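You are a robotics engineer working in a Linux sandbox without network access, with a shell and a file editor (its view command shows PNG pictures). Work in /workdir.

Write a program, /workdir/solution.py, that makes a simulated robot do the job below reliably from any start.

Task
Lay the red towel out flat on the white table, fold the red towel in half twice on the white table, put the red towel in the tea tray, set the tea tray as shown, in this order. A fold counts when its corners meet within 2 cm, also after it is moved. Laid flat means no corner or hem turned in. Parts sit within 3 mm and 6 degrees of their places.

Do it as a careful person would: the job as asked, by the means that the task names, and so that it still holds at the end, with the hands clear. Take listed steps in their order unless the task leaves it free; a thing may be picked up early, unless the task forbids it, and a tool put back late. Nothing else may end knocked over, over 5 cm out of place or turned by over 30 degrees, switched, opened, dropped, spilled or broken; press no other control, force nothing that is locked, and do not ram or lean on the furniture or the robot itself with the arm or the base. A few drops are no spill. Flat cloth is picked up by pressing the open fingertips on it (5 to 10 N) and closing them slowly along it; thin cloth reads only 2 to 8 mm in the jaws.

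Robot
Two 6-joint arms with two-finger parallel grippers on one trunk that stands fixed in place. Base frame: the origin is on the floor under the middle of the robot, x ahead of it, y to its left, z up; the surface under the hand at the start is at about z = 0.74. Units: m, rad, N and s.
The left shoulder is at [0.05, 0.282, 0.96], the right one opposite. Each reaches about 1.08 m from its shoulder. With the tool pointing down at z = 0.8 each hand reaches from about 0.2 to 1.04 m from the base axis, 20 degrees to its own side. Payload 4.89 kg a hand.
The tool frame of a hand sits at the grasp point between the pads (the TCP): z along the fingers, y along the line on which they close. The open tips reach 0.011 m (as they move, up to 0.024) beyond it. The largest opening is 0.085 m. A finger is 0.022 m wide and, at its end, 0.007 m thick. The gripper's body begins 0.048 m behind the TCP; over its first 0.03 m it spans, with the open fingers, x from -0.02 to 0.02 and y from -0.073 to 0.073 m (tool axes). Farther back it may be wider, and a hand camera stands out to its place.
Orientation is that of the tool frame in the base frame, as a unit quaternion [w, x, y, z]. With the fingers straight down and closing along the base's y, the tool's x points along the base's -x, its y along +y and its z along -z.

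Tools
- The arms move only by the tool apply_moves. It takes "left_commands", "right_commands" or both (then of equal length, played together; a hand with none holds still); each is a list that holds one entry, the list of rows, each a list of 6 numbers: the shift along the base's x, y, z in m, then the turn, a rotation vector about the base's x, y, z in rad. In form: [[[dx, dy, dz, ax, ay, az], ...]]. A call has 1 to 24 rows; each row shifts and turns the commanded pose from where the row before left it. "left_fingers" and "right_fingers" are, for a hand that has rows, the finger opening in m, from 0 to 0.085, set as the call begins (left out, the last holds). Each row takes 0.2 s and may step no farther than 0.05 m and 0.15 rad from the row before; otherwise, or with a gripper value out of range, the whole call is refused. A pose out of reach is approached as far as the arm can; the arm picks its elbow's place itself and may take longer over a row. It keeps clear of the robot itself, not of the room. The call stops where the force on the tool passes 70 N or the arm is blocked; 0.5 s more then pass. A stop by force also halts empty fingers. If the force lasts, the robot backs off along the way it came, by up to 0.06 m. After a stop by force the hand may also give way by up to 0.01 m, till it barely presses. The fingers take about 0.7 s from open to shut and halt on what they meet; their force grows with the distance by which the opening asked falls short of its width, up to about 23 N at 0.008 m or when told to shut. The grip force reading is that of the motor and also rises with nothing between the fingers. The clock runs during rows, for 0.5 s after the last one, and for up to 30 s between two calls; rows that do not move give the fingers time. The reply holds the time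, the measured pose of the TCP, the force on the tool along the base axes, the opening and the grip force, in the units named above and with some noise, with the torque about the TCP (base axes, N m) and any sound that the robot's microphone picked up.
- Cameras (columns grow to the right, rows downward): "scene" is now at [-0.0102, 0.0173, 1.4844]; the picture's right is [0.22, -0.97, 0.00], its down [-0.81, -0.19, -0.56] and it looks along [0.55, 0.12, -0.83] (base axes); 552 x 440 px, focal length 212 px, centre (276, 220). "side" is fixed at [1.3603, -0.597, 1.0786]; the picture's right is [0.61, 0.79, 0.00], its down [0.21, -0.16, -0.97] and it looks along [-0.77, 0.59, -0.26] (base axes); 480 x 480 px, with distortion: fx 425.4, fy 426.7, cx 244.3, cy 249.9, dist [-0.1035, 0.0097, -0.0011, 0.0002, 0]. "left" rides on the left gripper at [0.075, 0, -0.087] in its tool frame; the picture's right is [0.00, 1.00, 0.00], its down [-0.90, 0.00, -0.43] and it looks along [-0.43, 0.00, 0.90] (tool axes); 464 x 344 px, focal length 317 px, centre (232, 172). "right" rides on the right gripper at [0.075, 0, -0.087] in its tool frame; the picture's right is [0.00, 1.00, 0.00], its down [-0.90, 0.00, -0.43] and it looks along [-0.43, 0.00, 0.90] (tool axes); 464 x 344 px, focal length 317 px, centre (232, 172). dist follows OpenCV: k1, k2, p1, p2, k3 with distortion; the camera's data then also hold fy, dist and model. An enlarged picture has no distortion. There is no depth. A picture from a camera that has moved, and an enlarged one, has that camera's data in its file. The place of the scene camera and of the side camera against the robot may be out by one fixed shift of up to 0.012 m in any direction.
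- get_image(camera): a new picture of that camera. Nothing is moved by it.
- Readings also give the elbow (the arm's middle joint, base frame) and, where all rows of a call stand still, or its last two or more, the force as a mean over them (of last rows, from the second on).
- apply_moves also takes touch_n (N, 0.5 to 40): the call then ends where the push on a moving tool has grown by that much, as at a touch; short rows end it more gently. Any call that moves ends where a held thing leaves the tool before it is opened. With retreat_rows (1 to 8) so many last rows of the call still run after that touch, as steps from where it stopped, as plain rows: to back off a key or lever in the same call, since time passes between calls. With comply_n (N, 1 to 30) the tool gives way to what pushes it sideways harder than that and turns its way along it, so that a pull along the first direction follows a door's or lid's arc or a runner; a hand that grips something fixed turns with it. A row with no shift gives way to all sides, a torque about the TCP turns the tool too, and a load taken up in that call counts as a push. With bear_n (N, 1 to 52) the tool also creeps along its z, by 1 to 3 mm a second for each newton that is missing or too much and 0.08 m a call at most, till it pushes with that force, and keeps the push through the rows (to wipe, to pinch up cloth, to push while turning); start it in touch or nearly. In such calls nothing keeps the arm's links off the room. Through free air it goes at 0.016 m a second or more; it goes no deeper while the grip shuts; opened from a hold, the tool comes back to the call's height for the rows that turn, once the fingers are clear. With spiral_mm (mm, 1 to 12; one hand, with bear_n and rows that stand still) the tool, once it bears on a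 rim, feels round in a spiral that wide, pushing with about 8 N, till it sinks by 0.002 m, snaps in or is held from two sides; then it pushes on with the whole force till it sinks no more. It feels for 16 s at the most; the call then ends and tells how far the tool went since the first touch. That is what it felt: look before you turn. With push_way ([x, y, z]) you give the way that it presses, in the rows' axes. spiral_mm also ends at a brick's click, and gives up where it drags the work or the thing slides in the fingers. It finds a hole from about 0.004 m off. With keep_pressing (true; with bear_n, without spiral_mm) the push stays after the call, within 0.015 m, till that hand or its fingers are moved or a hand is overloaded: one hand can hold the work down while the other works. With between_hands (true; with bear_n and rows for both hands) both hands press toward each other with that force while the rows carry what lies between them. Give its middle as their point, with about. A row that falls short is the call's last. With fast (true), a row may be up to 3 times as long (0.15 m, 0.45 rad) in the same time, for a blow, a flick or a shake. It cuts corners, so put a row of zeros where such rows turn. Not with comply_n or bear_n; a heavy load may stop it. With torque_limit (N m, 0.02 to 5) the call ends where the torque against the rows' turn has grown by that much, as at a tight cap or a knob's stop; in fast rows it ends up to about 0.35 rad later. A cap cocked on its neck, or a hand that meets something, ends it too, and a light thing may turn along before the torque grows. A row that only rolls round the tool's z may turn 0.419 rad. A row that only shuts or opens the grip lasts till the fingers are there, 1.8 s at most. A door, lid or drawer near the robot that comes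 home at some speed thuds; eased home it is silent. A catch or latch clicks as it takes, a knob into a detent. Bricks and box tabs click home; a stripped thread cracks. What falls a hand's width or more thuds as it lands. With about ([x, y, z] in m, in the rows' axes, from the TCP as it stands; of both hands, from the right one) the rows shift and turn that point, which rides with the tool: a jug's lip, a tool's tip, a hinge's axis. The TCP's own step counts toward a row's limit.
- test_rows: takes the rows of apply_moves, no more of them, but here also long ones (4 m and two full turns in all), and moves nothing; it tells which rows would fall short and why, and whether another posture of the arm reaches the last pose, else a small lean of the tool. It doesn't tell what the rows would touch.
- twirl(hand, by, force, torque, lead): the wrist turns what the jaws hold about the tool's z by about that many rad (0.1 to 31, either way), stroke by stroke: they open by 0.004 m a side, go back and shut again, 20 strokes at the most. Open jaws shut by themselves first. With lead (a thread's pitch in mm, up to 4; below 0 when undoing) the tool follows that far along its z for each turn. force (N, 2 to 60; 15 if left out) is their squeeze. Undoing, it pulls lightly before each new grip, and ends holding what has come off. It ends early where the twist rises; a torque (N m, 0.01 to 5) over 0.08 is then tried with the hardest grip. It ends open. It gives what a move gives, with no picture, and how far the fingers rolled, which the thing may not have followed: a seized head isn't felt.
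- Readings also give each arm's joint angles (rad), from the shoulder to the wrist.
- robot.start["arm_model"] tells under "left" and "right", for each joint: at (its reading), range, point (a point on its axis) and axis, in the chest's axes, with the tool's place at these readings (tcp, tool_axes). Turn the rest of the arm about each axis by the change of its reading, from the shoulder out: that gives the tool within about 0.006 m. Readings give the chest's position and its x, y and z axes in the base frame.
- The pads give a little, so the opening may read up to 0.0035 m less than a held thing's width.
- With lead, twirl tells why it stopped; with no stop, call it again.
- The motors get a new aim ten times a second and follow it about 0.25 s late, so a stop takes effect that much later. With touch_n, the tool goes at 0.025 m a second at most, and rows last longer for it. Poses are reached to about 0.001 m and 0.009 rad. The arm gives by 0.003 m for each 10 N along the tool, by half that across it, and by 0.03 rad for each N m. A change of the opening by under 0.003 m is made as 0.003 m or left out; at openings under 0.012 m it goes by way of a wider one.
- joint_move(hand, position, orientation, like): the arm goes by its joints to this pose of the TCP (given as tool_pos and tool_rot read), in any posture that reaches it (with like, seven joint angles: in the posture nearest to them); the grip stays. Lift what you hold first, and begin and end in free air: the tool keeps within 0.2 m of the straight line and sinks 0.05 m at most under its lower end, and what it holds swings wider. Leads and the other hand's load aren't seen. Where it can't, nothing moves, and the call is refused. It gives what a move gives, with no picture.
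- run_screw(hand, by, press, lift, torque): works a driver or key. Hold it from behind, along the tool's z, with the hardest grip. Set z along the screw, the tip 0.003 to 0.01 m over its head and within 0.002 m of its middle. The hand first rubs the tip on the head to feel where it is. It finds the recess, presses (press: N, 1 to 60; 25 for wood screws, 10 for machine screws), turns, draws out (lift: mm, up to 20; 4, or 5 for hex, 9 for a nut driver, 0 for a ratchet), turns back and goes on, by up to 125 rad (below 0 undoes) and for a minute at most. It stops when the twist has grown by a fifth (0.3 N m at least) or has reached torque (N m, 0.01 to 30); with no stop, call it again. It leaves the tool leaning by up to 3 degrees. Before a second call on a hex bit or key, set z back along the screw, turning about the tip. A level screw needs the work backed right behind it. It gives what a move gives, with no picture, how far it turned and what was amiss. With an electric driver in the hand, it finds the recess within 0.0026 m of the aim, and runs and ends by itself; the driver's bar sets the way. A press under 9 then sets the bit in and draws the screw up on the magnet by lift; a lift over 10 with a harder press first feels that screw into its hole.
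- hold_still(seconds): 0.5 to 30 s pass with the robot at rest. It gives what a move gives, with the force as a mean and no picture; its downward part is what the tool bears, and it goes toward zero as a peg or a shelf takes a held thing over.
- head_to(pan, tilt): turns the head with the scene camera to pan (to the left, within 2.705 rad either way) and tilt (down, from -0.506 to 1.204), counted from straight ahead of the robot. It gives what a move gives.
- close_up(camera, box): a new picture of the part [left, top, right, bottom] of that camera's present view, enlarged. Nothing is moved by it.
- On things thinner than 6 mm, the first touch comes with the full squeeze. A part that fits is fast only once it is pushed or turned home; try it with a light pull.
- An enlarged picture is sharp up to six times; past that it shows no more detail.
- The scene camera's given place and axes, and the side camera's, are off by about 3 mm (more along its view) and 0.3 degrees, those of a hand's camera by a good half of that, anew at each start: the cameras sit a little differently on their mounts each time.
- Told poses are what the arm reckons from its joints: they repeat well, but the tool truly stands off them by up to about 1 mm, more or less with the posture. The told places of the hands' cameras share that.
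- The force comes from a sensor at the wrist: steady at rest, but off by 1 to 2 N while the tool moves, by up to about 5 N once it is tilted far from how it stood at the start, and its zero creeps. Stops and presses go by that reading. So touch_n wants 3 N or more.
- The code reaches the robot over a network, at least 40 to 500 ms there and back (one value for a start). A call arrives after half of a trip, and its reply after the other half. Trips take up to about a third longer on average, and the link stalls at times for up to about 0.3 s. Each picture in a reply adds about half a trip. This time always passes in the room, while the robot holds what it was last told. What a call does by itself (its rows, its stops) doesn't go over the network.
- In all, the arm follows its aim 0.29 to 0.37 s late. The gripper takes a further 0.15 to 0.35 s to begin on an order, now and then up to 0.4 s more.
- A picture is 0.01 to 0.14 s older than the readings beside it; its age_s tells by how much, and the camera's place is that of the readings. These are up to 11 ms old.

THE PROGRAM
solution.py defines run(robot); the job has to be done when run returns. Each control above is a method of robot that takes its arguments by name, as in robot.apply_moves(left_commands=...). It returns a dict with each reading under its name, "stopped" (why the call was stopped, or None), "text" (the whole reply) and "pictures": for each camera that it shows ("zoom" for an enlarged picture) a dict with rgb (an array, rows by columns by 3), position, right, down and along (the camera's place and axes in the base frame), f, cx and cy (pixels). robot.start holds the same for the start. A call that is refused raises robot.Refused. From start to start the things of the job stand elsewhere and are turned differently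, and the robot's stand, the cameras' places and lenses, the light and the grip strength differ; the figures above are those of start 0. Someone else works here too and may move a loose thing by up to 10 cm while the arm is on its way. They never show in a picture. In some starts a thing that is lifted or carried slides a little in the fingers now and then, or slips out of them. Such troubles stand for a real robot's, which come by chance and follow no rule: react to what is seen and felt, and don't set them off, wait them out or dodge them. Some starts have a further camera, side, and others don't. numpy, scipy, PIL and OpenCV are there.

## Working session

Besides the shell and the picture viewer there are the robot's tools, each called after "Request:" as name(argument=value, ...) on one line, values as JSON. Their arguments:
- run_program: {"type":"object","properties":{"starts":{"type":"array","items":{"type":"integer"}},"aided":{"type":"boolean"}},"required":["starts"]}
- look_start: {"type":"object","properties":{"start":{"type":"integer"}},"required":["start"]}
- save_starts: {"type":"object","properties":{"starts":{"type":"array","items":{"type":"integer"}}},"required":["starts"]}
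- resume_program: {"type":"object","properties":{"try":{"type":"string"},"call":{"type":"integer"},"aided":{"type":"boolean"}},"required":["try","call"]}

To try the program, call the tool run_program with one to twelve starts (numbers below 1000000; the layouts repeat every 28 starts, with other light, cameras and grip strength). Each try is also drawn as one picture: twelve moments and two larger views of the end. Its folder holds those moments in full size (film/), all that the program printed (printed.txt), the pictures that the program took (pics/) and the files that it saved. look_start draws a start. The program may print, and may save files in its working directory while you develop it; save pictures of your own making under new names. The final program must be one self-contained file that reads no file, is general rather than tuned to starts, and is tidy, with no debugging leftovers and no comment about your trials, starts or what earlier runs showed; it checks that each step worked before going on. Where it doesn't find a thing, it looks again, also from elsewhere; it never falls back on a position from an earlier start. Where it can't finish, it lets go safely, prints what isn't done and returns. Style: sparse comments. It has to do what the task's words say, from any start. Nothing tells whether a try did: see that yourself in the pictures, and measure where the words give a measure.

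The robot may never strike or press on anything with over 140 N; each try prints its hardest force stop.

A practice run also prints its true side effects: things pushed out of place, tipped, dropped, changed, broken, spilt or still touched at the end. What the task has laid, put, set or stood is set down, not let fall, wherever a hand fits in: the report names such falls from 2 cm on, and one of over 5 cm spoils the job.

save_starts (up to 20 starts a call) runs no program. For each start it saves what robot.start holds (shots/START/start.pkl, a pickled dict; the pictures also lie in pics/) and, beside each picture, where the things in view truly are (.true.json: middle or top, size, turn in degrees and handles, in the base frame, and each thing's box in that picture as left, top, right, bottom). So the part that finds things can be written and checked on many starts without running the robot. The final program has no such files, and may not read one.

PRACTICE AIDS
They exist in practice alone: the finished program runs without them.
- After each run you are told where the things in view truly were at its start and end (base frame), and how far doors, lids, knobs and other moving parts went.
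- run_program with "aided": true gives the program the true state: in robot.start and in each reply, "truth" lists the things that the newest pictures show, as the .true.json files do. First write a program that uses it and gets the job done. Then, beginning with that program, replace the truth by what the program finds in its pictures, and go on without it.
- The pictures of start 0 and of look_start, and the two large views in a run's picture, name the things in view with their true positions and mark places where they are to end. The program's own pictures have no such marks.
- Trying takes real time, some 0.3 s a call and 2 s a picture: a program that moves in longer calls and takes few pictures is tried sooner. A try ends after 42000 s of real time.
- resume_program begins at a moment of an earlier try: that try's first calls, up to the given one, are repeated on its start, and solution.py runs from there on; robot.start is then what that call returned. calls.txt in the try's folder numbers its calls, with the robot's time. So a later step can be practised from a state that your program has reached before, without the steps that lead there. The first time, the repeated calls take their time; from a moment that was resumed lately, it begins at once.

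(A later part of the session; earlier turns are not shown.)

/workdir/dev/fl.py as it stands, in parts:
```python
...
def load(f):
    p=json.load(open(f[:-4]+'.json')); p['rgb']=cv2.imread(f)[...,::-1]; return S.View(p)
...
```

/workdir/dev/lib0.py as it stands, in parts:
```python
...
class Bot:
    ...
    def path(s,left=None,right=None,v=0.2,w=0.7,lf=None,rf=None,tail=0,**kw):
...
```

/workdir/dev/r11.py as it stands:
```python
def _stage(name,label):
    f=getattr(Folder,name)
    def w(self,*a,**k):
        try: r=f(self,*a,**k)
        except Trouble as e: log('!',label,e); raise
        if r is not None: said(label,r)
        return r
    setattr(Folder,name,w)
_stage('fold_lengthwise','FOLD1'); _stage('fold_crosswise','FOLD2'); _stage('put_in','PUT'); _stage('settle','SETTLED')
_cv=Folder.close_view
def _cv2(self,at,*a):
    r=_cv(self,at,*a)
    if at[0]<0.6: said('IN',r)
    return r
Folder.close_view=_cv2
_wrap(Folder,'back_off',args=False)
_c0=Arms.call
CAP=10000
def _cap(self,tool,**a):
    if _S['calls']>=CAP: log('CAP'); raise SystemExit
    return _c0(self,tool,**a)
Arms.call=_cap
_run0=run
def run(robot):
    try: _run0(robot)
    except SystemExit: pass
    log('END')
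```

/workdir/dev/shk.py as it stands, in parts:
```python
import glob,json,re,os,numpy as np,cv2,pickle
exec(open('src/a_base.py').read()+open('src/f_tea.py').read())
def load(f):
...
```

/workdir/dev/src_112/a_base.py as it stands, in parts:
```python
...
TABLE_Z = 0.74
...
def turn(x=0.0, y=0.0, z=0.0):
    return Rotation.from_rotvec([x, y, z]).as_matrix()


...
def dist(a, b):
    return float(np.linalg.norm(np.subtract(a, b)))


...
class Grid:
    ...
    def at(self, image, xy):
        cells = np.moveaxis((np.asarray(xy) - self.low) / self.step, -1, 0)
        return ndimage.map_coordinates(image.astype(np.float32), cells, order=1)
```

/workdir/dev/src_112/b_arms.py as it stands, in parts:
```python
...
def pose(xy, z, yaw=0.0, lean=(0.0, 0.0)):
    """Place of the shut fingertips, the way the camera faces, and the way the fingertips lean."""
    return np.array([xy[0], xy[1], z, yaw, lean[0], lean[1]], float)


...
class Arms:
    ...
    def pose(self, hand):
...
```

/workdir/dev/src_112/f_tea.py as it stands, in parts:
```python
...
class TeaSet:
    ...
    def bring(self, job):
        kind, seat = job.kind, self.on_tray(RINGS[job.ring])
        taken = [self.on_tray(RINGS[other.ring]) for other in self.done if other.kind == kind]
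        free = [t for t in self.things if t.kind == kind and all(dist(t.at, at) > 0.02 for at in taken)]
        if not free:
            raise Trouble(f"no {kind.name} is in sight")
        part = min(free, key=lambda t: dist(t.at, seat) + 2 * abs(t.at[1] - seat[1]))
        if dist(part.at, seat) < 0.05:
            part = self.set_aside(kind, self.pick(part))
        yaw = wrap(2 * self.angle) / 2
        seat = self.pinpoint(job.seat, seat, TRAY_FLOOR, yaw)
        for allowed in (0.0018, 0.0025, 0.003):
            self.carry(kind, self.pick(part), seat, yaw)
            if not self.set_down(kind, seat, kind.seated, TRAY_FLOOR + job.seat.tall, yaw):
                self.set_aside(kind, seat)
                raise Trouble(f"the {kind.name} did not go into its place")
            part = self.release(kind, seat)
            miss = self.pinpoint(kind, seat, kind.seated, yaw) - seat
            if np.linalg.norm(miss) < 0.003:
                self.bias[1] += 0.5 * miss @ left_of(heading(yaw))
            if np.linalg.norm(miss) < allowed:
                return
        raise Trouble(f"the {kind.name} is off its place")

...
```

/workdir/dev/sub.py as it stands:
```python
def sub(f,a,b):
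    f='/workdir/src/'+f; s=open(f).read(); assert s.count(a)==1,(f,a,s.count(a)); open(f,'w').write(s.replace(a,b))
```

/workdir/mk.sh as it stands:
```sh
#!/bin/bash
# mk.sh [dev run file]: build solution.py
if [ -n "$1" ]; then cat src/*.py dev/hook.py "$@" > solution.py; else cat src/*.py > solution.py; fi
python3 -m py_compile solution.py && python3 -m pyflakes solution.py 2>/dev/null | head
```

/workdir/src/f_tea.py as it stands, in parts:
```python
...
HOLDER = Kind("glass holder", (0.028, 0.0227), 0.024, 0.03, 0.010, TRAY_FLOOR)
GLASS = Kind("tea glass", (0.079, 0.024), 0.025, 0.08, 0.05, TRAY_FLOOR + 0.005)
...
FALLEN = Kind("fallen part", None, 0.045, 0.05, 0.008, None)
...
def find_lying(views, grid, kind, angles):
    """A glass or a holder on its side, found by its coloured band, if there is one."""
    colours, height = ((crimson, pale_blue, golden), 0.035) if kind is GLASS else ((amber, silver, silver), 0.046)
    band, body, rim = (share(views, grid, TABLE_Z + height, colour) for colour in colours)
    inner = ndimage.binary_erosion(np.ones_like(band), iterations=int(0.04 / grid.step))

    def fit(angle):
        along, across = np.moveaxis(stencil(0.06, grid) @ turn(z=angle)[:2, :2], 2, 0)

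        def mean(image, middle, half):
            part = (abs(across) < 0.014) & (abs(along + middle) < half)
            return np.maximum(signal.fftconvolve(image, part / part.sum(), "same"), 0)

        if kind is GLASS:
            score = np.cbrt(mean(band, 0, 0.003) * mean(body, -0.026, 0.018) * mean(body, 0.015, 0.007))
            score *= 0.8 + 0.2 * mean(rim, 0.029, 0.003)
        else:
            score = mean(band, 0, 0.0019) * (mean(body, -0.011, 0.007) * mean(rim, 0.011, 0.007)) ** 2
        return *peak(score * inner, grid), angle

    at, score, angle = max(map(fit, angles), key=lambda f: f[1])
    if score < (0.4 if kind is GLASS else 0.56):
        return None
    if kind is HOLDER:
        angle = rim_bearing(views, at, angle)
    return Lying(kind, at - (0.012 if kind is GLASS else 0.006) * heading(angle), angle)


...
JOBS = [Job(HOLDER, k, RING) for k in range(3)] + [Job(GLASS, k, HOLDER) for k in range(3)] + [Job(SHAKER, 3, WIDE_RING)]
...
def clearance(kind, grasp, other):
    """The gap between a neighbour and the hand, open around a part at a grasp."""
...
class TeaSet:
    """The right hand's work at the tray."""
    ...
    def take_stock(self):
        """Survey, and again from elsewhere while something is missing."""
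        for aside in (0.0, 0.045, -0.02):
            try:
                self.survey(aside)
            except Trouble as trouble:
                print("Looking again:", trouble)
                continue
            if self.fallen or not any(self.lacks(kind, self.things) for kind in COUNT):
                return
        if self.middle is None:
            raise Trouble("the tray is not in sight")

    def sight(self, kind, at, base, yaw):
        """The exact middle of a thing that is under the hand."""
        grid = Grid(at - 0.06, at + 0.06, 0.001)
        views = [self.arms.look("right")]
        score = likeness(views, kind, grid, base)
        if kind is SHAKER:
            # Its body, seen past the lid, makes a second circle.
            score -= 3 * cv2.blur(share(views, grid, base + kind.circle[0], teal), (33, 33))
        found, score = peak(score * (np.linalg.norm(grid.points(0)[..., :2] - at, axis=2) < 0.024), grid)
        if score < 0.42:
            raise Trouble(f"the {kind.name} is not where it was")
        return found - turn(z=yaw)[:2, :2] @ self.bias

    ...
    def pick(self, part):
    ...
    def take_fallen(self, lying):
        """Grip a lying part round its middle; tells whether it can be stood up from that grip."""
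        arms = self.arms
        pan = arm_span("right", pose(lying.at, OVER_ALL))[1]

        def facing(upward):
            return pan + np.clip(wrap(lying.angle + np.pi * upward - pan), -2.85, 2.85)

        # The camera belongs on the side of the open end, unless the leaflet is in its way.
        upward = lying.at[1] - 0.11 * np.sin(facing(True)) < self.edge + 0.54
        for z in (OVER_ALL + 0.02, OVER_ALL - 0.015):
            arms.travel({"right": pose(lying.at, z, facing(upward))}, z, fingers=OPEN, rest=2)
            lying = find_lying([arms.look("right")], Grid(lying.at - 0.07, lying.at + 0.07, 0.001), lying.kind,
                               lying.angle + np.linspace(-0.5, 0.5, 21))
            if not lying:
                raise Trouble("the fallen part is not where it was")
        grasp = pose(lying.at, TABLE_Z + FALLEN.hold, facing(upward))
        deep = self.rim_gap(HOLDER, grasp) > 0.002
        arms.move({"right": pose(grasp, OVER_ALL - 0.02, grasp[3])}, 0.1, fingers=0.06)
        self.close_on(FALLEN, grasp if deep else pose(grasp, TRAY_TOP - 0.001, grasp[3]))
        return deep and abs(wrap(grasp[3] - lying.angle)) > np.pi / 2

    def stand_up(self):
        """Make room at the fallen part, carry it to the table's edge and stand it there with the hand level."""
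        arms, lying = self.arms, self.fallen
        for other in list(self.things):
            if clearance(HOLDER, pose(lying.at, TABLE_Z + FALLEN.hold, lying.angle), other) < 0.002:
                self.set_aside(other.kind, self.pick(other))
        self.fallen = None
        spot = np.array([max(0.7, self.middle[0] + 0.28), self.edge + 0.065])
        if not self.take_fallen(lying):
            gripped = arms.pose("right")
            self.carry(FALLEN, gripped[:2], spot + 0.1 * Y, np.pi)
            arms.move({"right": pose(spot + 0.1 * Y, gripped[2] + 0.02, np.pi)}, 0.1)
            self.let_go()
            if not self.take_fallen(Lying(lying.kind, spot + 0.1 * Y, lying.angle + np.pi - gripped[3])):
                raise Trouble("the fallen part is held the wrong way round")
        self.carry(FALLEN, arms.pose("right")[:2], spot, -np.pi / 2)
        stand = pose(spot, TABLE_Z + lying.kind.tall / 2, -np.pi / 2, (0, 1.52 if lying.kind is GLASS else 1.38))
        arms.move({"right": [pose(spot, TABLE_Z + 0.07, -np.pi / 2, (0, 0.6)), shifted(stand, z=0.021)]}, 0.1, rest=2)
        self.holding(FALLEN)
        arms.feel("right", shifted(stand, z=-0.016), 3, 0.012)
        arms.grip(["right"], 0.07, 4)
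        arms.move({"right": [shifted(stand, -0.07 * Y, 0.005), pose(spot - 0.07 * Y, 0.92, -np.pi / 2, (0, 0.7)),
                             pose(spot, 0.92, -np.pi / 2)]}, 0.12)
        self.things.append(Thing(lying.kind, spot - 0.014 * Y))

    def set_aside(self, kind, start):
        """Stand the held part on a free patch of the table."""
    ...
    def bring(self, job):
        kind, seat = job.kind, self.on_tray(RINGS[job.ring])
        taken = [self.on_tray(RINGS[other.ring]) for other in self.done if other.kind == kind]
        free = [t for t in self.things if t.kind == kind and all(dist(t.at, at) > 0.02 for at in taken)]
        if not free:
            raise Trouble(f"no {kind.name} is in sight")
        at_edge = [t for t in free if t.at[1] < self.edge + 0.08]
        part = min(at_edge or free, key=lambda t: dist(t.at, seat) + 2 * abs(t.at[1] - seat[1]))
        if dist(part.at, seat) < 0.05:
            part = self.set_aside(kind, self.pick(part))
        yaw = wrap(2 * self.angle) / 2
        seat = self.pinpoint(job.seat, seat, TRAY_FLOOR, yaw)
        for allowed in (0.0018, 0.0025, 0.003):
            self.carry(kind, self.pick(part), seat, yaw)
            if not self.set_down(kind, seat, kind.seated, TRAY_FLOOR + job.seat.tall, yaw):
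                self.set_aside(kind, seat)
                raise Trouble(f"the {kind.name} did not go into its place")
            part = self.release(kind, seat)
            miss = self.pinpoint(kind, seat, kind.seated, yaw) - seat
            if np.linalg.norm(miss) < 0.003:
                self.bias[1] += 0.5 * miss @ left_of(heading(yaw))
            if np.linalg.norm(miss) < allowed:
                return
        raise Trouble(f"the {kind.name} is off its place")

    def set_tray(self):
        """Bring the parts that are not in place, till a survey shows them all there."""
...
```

View /workdir/v/m1.png

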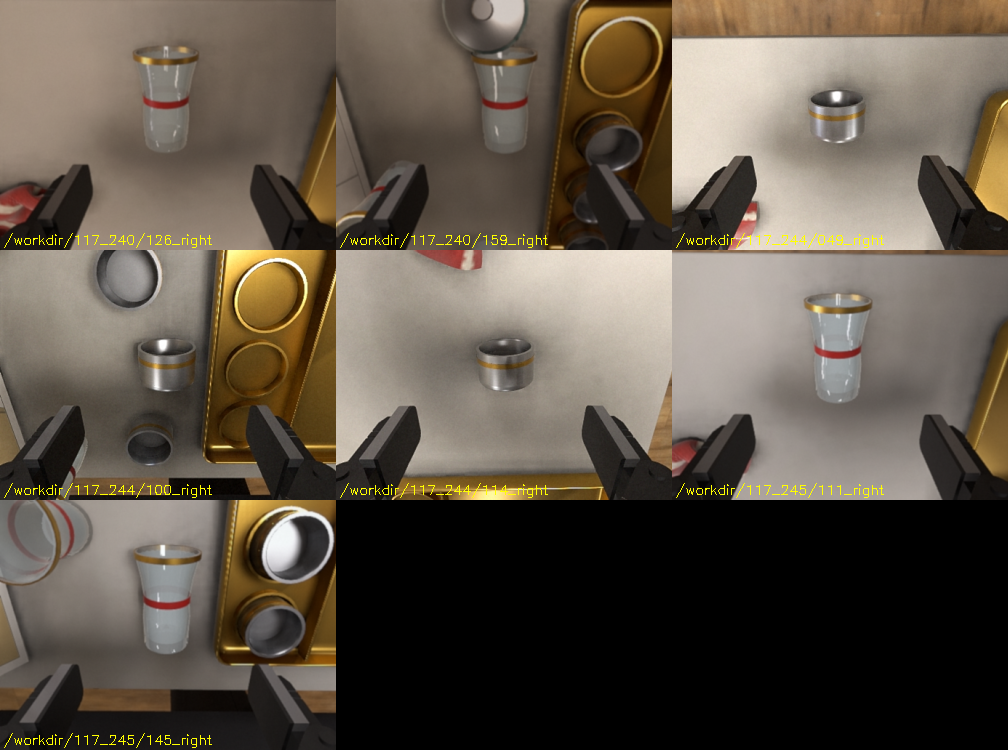

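```bash
cd /workdir && python3 - <<'E'
import sys,re; sys.path.insert(0,'dev')
from sub import sub
F='f_tea.py'
sub(F,'0.012 if kind is GLASS else 0.006','0.012 if kind is GLASS else 0.008')
sub(F,'grasp = pose(lying.at, TABLE_Z + FALLEN.hold, facing(upward))','grasp = pose(lying.at - self.camera_error(facing(upward)), TABLE_Z + FALLEN.hold, facing(upward))')
sub(F,'return found - turn(z=yaw)[:2, :2] @ self.bias','return found - self.camera_error(yaw)')
sub(F,'''    def sight(self, kind''','''    def camera_error(self, yaw):
        return turn(z=yaw)[:2, :2] @ self.bias

    def sight(self, kind''')
sub(F,'''        at_edge = [t for t in free if t.at[1] < self.edge + 0.08]
        part = min(at_edge or free,''','''        part = min(free,''')
sub(F,'if self.fallen or not any(','if (self.fallen and aside) or not any(')
sub(F,'''        for other in list(self.things):
            if clearance(HOLDER, pose(lying.at, TABLE_Z + FALLEN.hold, lying.angle), other) < 0.002:
                self.set_aside(other.kind, self.pick(other))
        self.fallen = None
        spot = np.array([max(0.7, self.middle[0] + 0.28), self.edge + 0.065])
''','''        grasp = pose(lying.at, TABLE_Z + FALLEN.hold, lying.angle)
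        spot = np.array([max(0.7, self.middle[0] + 0.28), self.edge + 0.065])
        for other in list(self.things):
            if clearance(HOLDER, grasp, other) < 0.002 or dist(other.at, spot) < 0.15:
                self.set_aside(other.kind, self.pick(other))
        self.fallen = None
''')
E
cat > dev/x.py <<'E'
def run(robot):
    arms=Arms(robot); tea=TeaSet(arms,-0.281); tea.angle=0.0; tea.done=JOBS[:4]; tea.bias=np.array([1e-4,1e-4])
    try: tea.set_tray(); print('Done')
    except Trouble as e: print('Trouble',e)
E
./mk.sh dev/r11.py dev/x.py; grep -n "pin ring" runs/113_start240/log.txt | head -3
```

```text
49:[1766 c180 t449] pin ring (0.4169,0.0035) moved 5.8 yaw 3.1 sc 0.82 
50:[1772 c183 t456] pin ring (0.4237,0.0065) moved 1.9 yaw 0.0 sc 0.96 
51:[1775 c185 t459] pin ring (0.2894,0.0053) moved 2.7 yaw 0.0 sc 0.95 
```

```bash
cd /workdir && sed -i 's/np.array(\[1e-4,1e-4\])/np.array([0.0034,0.0015])/' dev/x.py && ./mk.sh dev/r11.py dev/x.py
```

```text
(no output)
```

Request:
resume_program(try="113_start240", call=323, aided=true)

```text
start 240: the program ran to its end; ended at 982 s after 126 calls; force stops 0; side effects: none; picture: runs/118_start240/film.png
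truly, at the start (base frame, m): red towel middle [0.93, -0.049, 0.768], its own corners [[0.955, -0.044, 0.741], [1.036, -0.049, 0.741], [0.87, -0.022, 0.755], [0.772, -0.105, 0.743]], 17% lying open; white table top [0.87, 0.085, 0.74], turned 0.0 degrees; tea tray top [0.395, -0.138, 0.744], turned 0.0 degrees; glass holder middle [0.347, 0.111, 0.755], turned -88.0 degrees; gold-rimmed tea glass middle [0.256, 0.119, 0.78], turned 77.0 degrees; glass holder middle [0.444, 0.107, 0.755], turned 107.0 degrees; gold-rimmed tea glass middle [0.365, 0.206, 0.78], turned -4.0 degrees; glass holder middle [0.552, 0.2, 0.755], turned 160.0 degrees; gold-rimmed tea glass middle [0.446, 0.199, 0.78], turned -6.0 degrees; sugar shaker middle [0.528, 0.112, 0.772], turned -17.0 degrees; tea tray middle [0.395, -0.095, 0.752], turned 0.0 degrees; tea tray leaflet middle [0.44, 0.344, 0.873], turned 0.0 degrees; button press lever middle [0.375, 0.582, 1.125], turned to -0.0 degrees (shut 0.0, open 80.0); upholstery button middle [0.52, 0.545, 0.806], turned 90.0 degrees; fixings tray middle [0.66, 0.57, 0.82], turned 90.0 degrees; button press ram middle [0.36, 0.55, 0.896], slid to 0.0 (shut 0.0, open 0.042)
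truly, at the end (base frame, m): red towel middle [0.404, -0.138, 0.747], its own corners [[0.299, -0.058, 0.745], [0.295, -0.066, 0.747], [0.292, -0.071, 0.748], [0.292, -0.069, 0.749]], 27% lying open; white table top [0.87, 0.085, 0.74], turned 0.0 degrees; tea tray top [0.395, -0.138, 0.744], turned 0.0 degrees; glass holder middle [0.291, 0.005, 0.759], turned -128.0 degrees; gold-rimmed tea glass middle [0.355, 0.006, 0.789], turned -168.0 degrees; glass holder middle [0.355, 0.005, 0.759], turned 67.0 degrees; gold-rimmed tea glass middle [0.291, 0.005, 0.789], turned -4.0 degrees; glass holder middle [0.42, 0.005, 0.759], turned 131.0 degrees; gold-rimmed tea glass middle [0.42, 0.005, 0.789], turned -109.0 degrees; sugar shaker middle [0.493, 0.005, 0.776], turned -121.0 degrees; tea tray middle [0.395, -0.095, 0.752], turned 0.0 degrees; tea tray leaflet middle [0.44, 0.344, 0.873], turned 0.0 degrees
truly, parts that move: button press lever turns from 0 (shut) to 80 (open) degrees: -0 at the start, -0 to -0 on the way, -0 at the end; button press ram slides from 0 (shut) to 42 (open) mm: 0 at the start, 0 to 0 on the way, 0 at the end
Done
```

```bash
cd /workdir; grep -h "TEA\|LYING\|take_fallen\|stand_up\|set_aside\|stop\|!\|END" runs/118_start240/log.txt | sed 's/\[tea glass.*\]\], //' | cut -c1-150
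```

```text
[2080 c13 t749] LYING tea glass 6 0.68 ('[[0.506, 0.153], 0.2584]', 'err(-5.8,-1.7) z0.726 t86')
[2080 c13 t749] TEA tray [0.397, -0.093] 0.000 gshh [0.84, 0.76, 0.94, 0.93] tray 0.40 ('tea glass', '[[0.506, 0.153], 0.2584]')
[2101 c30 t776] LYING tea glass 8 0.68 ('[[0.506, 0.152], 0.2584]', 'err(-6.0,-3.0) z0.726 t86')
[2101 c30 t776] TEA tray [0.396, -0.096] -0.010 ggshh [0.76, 0.64, 0.75, 0.9, 0.89] tray 0.41 ('tea glass', '[[0.506, 0.152], 0.2584]')
[2101 c30 t776] > stand_up
[2121 c41 t803] < set_aside [[tea glass, [0.079, 0.024], 0.025, 0.08, 0.05, 0.749], [0.68, 0.139]]  
[2141 c53 t829] < set_aside [[sugar shaker, [0.047, 0.025], 0.028, 0.064, 0.019, 0.744], [0.38, 0.139]]  
[2146 c56 t838] LYING tea glass 1 0.76 ('[[0.502, 0.146], 0.1584]', 'err(-11.8,-3.0) z0.729 t87')
[2148 c58 t840] LYING tea glass 1 0.77 ('[[0.502, 0.145], 0.2084]', 'err(-11.7,-3.6) z0.729 t87')
[2154 c61 t849] < take_fallen True w 0.0852 0.0396 
[2271 c126 t981] TEA tray [0.397, -0.094] 0.000 gggs [0.85, 0.85, 0.83, 0.88] tray 0.40 None
```

```bash
cd /workdir && for s in 244 245 246 248 240 247; do echo $s; grep -h "TIP" runs/113_start$s/log.txt | cut -c1-120; done; python3 - <<'E'
import glob,json,cv2,numpy as np
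rows=[]
for s in (244,245,246,248):
    ims=[]
    for f in sorted(glob.glob('/workdir/runs/113_start%d/pics/0[0-9]*.png'%s)):
        p=json.load(open(f[:-4]+'.json'))
        if p['along'][2]>-0.75 and ('left' in f or 'right' in f):
            im=cv2.resize(cv2.imread(f),(232,172),interpolation=cv2.INTER_AREA); cv2.putText(im,'%d %s'%(s,f.split('/')[-1][:5]),(3,12),0,0.4,(0,255,255),1); ims.append(im)
    ims=ims[:6]
    while len(ims)<6: ims.append(np.zeros((172,232,3),np.uint8))
    rows.append(np.hstack(ims))
cv2.imwrite('/workdir/v/m1.png',np.vstack(rows))
E
```

```text
244
[ 148 c18 t32] TIP b off [55, -36, -426] err [-10, -6, 10] z [-400, -436, -190, -69]
[ 295 c30 t58] TIP d off [-71, 1, -465] err [-4, 51, -43] z [15, 1, -422, -422]
[ 438 c42 t84] TIP a off [-56, -1, -457] err [14, -20, 2] z [-459, -475, -140, -100]
[ 573 c54 t111] TIP c off [-72, -27, -504] err [11, 9, 27] z [1, -252, -531, -442]
245
[ 182 c18 t41] TIP b off [-68, -14, -463] err [1, 17, 9] z [-426, -472, -205, -69]
[ 352 c30 t71] TIP c off [-3, -63, -377] err [18, -11, 19] z [-79, 12, -396, -342]
[ 525 c42 t105] TIP a off [34, 42, -526] err [1, 6, 5] z [-531, -421, 19, -260]
[ 760 c58 t151] TIP a off [-3, 21, -509] err [4, -3, 22] z [-531, -427, 17, -261]
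[ 927 c70 t181] TIP c off [7, 8, -506] err [-7, 6, 10] z [26, -257, -516, -393]
246
[ 126 c18 t32] TIP b off [-65, -32, -468] err [-12, 19, 12] z [-438, -480, -210, -77]
[ 287 c30 t61] TIP d off [60, -17, -432] err [6, -7, 3] z [-151, -1, -405, -435]
[ 434 c42 t87] TIP b off [-67, 29, -532] err [8, 14, 6] z [-453, -538, -249, -5]
248
[ 151 c18 t33] TIP b off [38, -10, -456] err [4, 12, 7] z [-412, -463, -202, -28]
[ 335 c30 t60] TIP c off [-67, 1, -372] err [-9, -4, 16] z [-3, 0, -388, -338]
[ 530 c42 t87] TIP a off [-57, -2, -511] err [-11, -14, 8] z [-519, -431, 12, -237]
240
[ 153 c18 t34] TIP b off [-38, 55, -455] err [22, 1, 16] z [-417, -471, -190, -1]
[ 339 c30 t63] TIP d off [-54, -42, -484] err [-25, -1, 39] z [-242, 25, -410, -523]
247
[ 138 c18 t30] TIP b off [58, 41, -434] err [17, -23, 23] z [-413, -457, -150, -8]
[ 302 c30 t57] TIP d off [-61, -45, -500] err [-11, -3, 17] z [-255, 28, -400, -517]
```

View /workdir/v/m1.png

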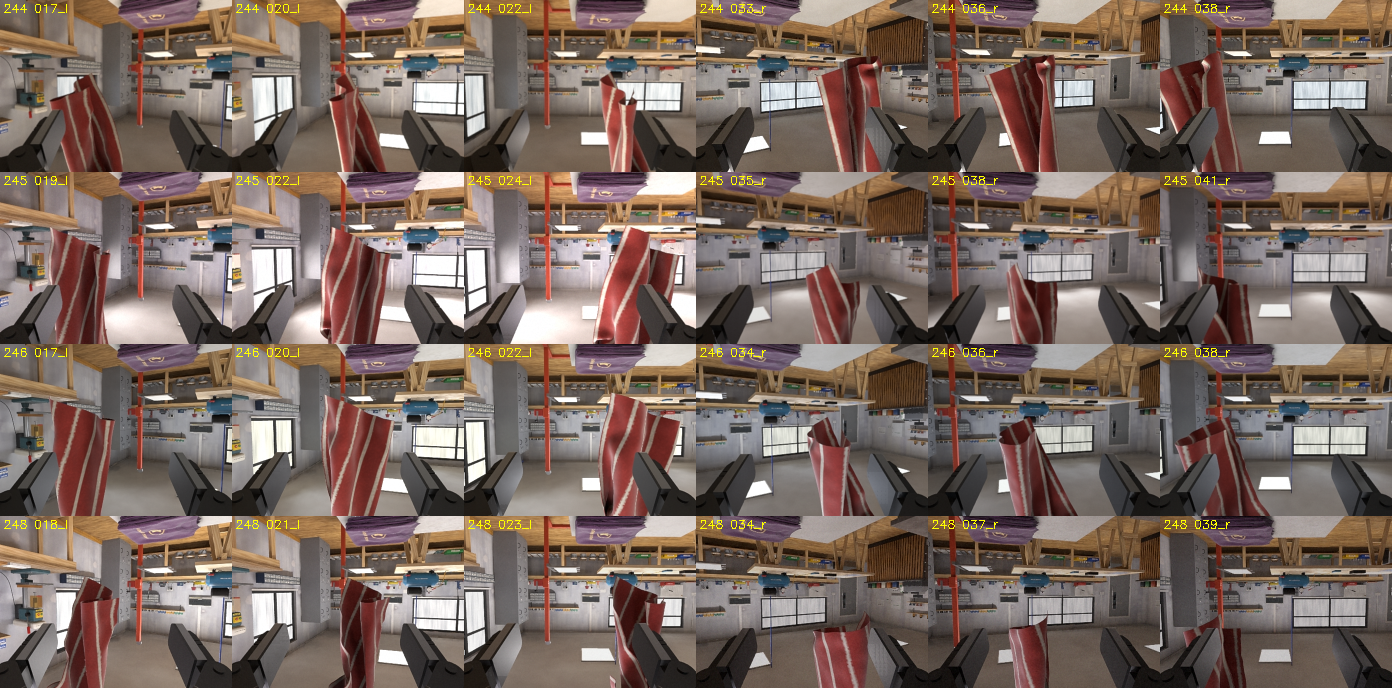

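```bash
cd /workdir && python3 - <<'E'
import glob,cv2,numpy as np
ims=[]
for s in (244,245,246,248):
    fs=sorted(glob.glob('/workdir/runs/113_start%d/film/0[12]*.png'%s)); print(fs, cv2.imread(fs[0]).shape)
    for f in fs[:1]: ims.append(cv2.imread(f))
h=min(i.shape[0] for i in ims)
ims=[cv2.resize(i,(640,int(640*i.shape[0]/i.shape[1]))) for i in ims]
cv2.imwrite('/workdir/v/m1.png',np.vstack([np.hstack(ims[:2]),np.hstack(ims[2:])]))
E
for s in 238 239 241 242 243 249; do grep -h "TIP" runs/113_start$s/log.txt | head -1 | cut -c1-120; done; python3 dev/mi.py '111*' | cut -c1-100;  python3 dev/mi.py '112*' | cut -c1-100; cat dev/cl4.sh
```

```text
['/workdir/runs/113_start244/film/01_44s.png', '/workdir/runs/113_start244/film/02_82s.png'] (400, 640, 3)
['/workdir/runs/113_start245/film/01_39s.png', '/workdir/runs/113_start245/film/02_67s.png'] (400, 640, 3)
['/workdir/runs/113_start246/film/01_30s.png', '/workdir/runs/113_start246/film/02_57s.png'] (400, 640, 3)
['/workdir/runs/113_start248/film/01_26s.png', '/workdir/runs/113_start248/film/02_59s.png'] (400, 640, 3)
[ 158 c18 t34] TIP b off [29, 66, -444] err [10, -3, 16] z [-417, -460, -179, -6]
[ 162 c18 t36] TIP b off [0, -17, -449] err [17, -11, 15] z [-408, -464, -214, -61]
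[ 176 c18 t37] TIP b off [51, 46, -438] err [6, -20, 20] z [-414, -458, -119, -10]
[ 175 c18 t39] TIP b off [32, 68, -444] err [9, -6, 18] z [-418, -462, -149, -7]
[ 154 c18 t32] TIP b off [50, 49, -442] err [13, -15, 19] z [-416, -461, -161, -19]
[ 143 c18 t34] TIP b off [-62, 28, -465] err [8, 10, 6] z [-419, -471, -177, -60]
199 OPEN b445~57:15/24 d525~1:15/15 s511 F s423 =98 (c8/1 b) B0 =99 (c8/1 d a b) N s414 =107 (c d a 
200 OPEN b479~9:14/22 d453~7:14/14 b524~12:22/14 s511 F s417 =87 (c8/1 b8/1) B0 =88 (c d7/10 a b) N 
201 OPEN b443~55:15/22 d524~2:15/15 s511 F s428 =99 (c b) N s415 =101 (c d a b) O s406 =92 (d a) N s
207 OPEN b463~40:15/25 d525~5:15/15 s511 F s424 =97 (c10/1 b) B0 =98 (c11/1 d8/1 a b) N s412 =108 (c
211 OPEN b447~51:15/28 d525~5:15/15 s511 F s430 =97 (c b) N s415 =105 (c d a b) c77 t207
212 OPEN b448~57:17/23 d518~6:17/17 s511 F s423 =93 (c b9/2) B3 =95 (c d a b) N s411 =107 (c d a b) 
213 OPEN b450~39:9/20 d528~8:9/15 s510 b532~12:15/15 d538~5:15/15 s510 b525~20:20/15 d373~6:20/15 b5
216 OPEN b468~12:20/16 d526~6:20/16 s511 F s431 =101 (c b8/1) B3 =101 (c d a b) N s413 =106 (c d a b
217 OPEN b451~33:19/23 d520~5:15/15 s512 F s420 =94 (c b) N s416 =107 (c d a b) c77 t172
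220 OPEN b449~19:20/29 d515~19:20/16 s511 F s401 =83 (c28/1 b) O s410 =94 (d a) N s410 =101 (d c b a
221 OPEN b467~23:17/17 d435~6:17/19 b551~38 b554~48 b559~62 letgo =20 OPEN b449~18 b449~23 b449~23 l
224 OPEN b447~22:16/29 d521~8:16/20 s512 F s428 =94 (c b) N s416 =105 (c d a b) c77 t196
199 OPEN b466~13:28/15 HEAP 4 L =18 OPEN d277~12:24/43 b520~12:20/15 s531 F s410 =94 (a d11/12) N s4
200 OPEN b456~15:14/22 d500~42:14/14 HEAP 5 L letgo =40 OPEN a428~6:14/40 c527~19:14/14 s532 a522~5:
201 OPEN b442~31:19/22 d517~2:19/15 s530 F HEAP 8 R letgo =25 OPEN d435~8:19/22 b526~13:19/15 s532 F
207 OPEN b450~24:15/19 HEAP 4 L =23 OPEN c478~17:25/31 a533~2:25/15 s531 c509~24:25/15 a509~6:25/15 
211 OPEN HEAP 2 R =18 OPEN d426~19:19/19 b507~16:19/15 s530 F s411 =93 (a d) N s415 =100 (a b c d) c
213 OPEN b447~17:20/29 d529~18:20/15 HEAP 6 R letgo =25 OPEN d432~13:20/24 b500~21:20/20 s531 F s421
220 OPEN HEAP 2 R =21 OPEN b381~22:23/48 d514~8:23/20 s531 O s454 =63 O s363 =79 (c14/1 b) O s367 =8
221 OPEN HEAP 2 R =19 OPEN a215~7:17/41 c532~24:17/17 s529 a514~5:17/17 c527~15:17/19 s531 O s414 =9
for e in -0.281 -0.331; do echo edge $e; python3 dev/cl3.py $e "
import itertools
offs=itertools.cycle([(-0.09,0.07,-0.555),(0.08,0.07,-0.555),(-0.09,-0.06,-0.555)])
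G['lowest_tip']=lambda v,at: np.array([*at,HOIST])+next(offs)
t.holding=lambda h:None
ws=itertools.cycle([0,0,0.003])
t.arms.width=lambda h:next(ws)
t.arms.look=lambda h:None
t.arms.move({'left':PARKED,'right':pose((0.8,t.mid),1.14)})
t.take_lowest('right','left'); t.hand_over('right','left'); t.take_lowest('left','right'); t.lay_diagonal(-1)
t.arms.travel({'left': pose((0.77, t.mid + 0.14), 1.07, -np.pi / 2, (0.1, 0.08))},0.9)
t.take_lowest('right','left');  t.lay_diagonal(1)
" 2>&1 | cut -c1-220; done
```

View /workdir/v/m1.png

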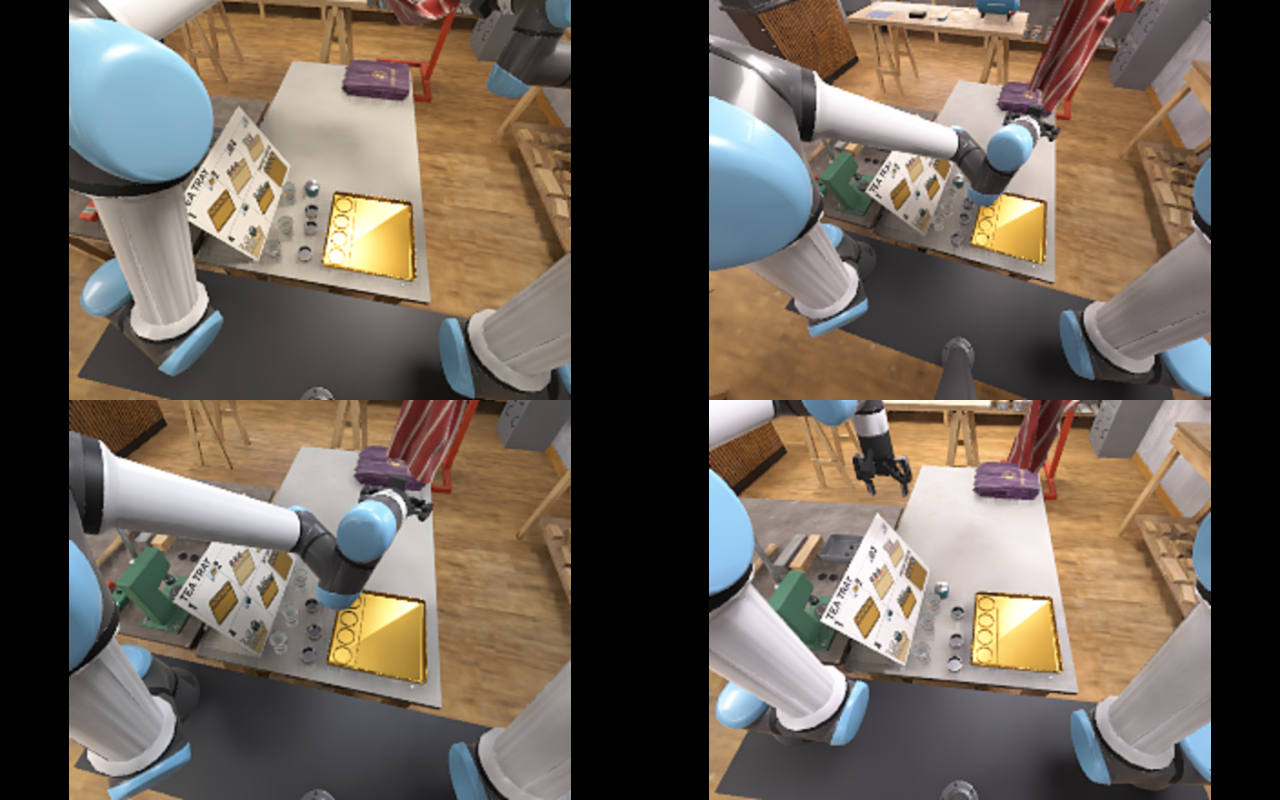

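```bash
cd /workdir && cat mk.sh && wc -l src/*.py && ls runs | tail -15 && ps aux | head -20
```

```text
#!/bin/bash
# mk.sh [dev run file]: build solution.py
if [ -n "$1" ]; then cat src/*.py dev/hook.py "$@" > solution.py; else cat src/*.py > solution.py; fi
python3 -m py_compile solution.py && python3 -m pyflakes solution.py 2>/dev/null | head
  116 src/a_base.py
  154 src/b_arms.py
  130 src/c_outline.py
  409 src/d_towel.py
  177 src/e_fold.py
  487 src/f_tea.py
   60 src/g_run.py
 1533 total
113_start247
113_start248
113_start249
114_start246
115_start246
116_start246
117_start238
117_start239
117_start240
117_start241
117_start242
117_start243
117_start244
117_start245
118_start240
USER       PID %CPU %MEM    VSZ   RSS TTY      STAT START   TIME COMMAND
root         1  0.3  0.3  65588 13560 ?        S<Ll 07:52   3:14 /process_api --firecracker-init --addr 0.0.0.0:2024 --max-ws-buffer-size 32768 --block-local-connections --log-vsock-port 5002 --control-vsock-port 5001 --listen-vsock-port 2024 --tcp-readiness-only --auth-required
root         2  0.0  0.0      0     0 ?        S    07:52   0:00 [kthreadd]
root         3  0.0  0.0      0     0 ?        S    07:52   0:00 [pool_workqueue_release]
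root         4  0.0  0.0      0     0 ?        I<   07:52   0:00 [kworker/R-rcu_gp]
root         5  0.0  0.0      0     0 ?        I<   07:52   0:00 [kworker/R-sync_wq]
root         6  0.0  0.0      0     0 ?        I<   07:52   0:00 [kworker/R-kvfree_rcu_reclaim]
root         7  0.0  0.0      0     0 ?        I<   07:52   0:00 [kworker/R-slub_flushwq]
root         8  0.0  0.0      0     0 ?        I<   07:52   0:00 [kworker/R-netns]
root        10  0.0  0.0      0     0 ?        I<   07:52   0:00 [kworker/0:0H-kblockd]
root        13  0.0  0.0      0     0 ?        I<   07:52   0:00 [kworker/R-mm_percpu_wq]
root        14  0.0  0.0      0     0 ?        S    07:52   0:00 [ksoftirqd/0]
root        15  0.0  0.0      0     0 ?        I    07:52   0:06 [rcu_preempt]
root        16  0.0  0.0      0     0 ?        S    07:52   0:00 [rcu_exp_par_gp_kthread_worker/0]
root        17  0.0  0.0      0     0 ?        S    07:52   0:00 [rcu_exp_gp_kthread_worker]
root        18  0.0  0.0      0     0 ?        S    07:52   0:00 [migration/0]
root        19  0.0  0.0      0     0 ?        I<   07:52   0:00 [kworker/R-vmap_drain]
root        20  0.0  0.0      0     0 ?        I<   07:52   0:00 [kworker/R-vmap_drain_helpers]
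root        21  0.0  0.0      0     0 ?        S    07:52   0:00 [cpuhp/0]
root        22  0.0  0.0      0     0 ?        S    07:52   0:00 [cpuhp/1]
```

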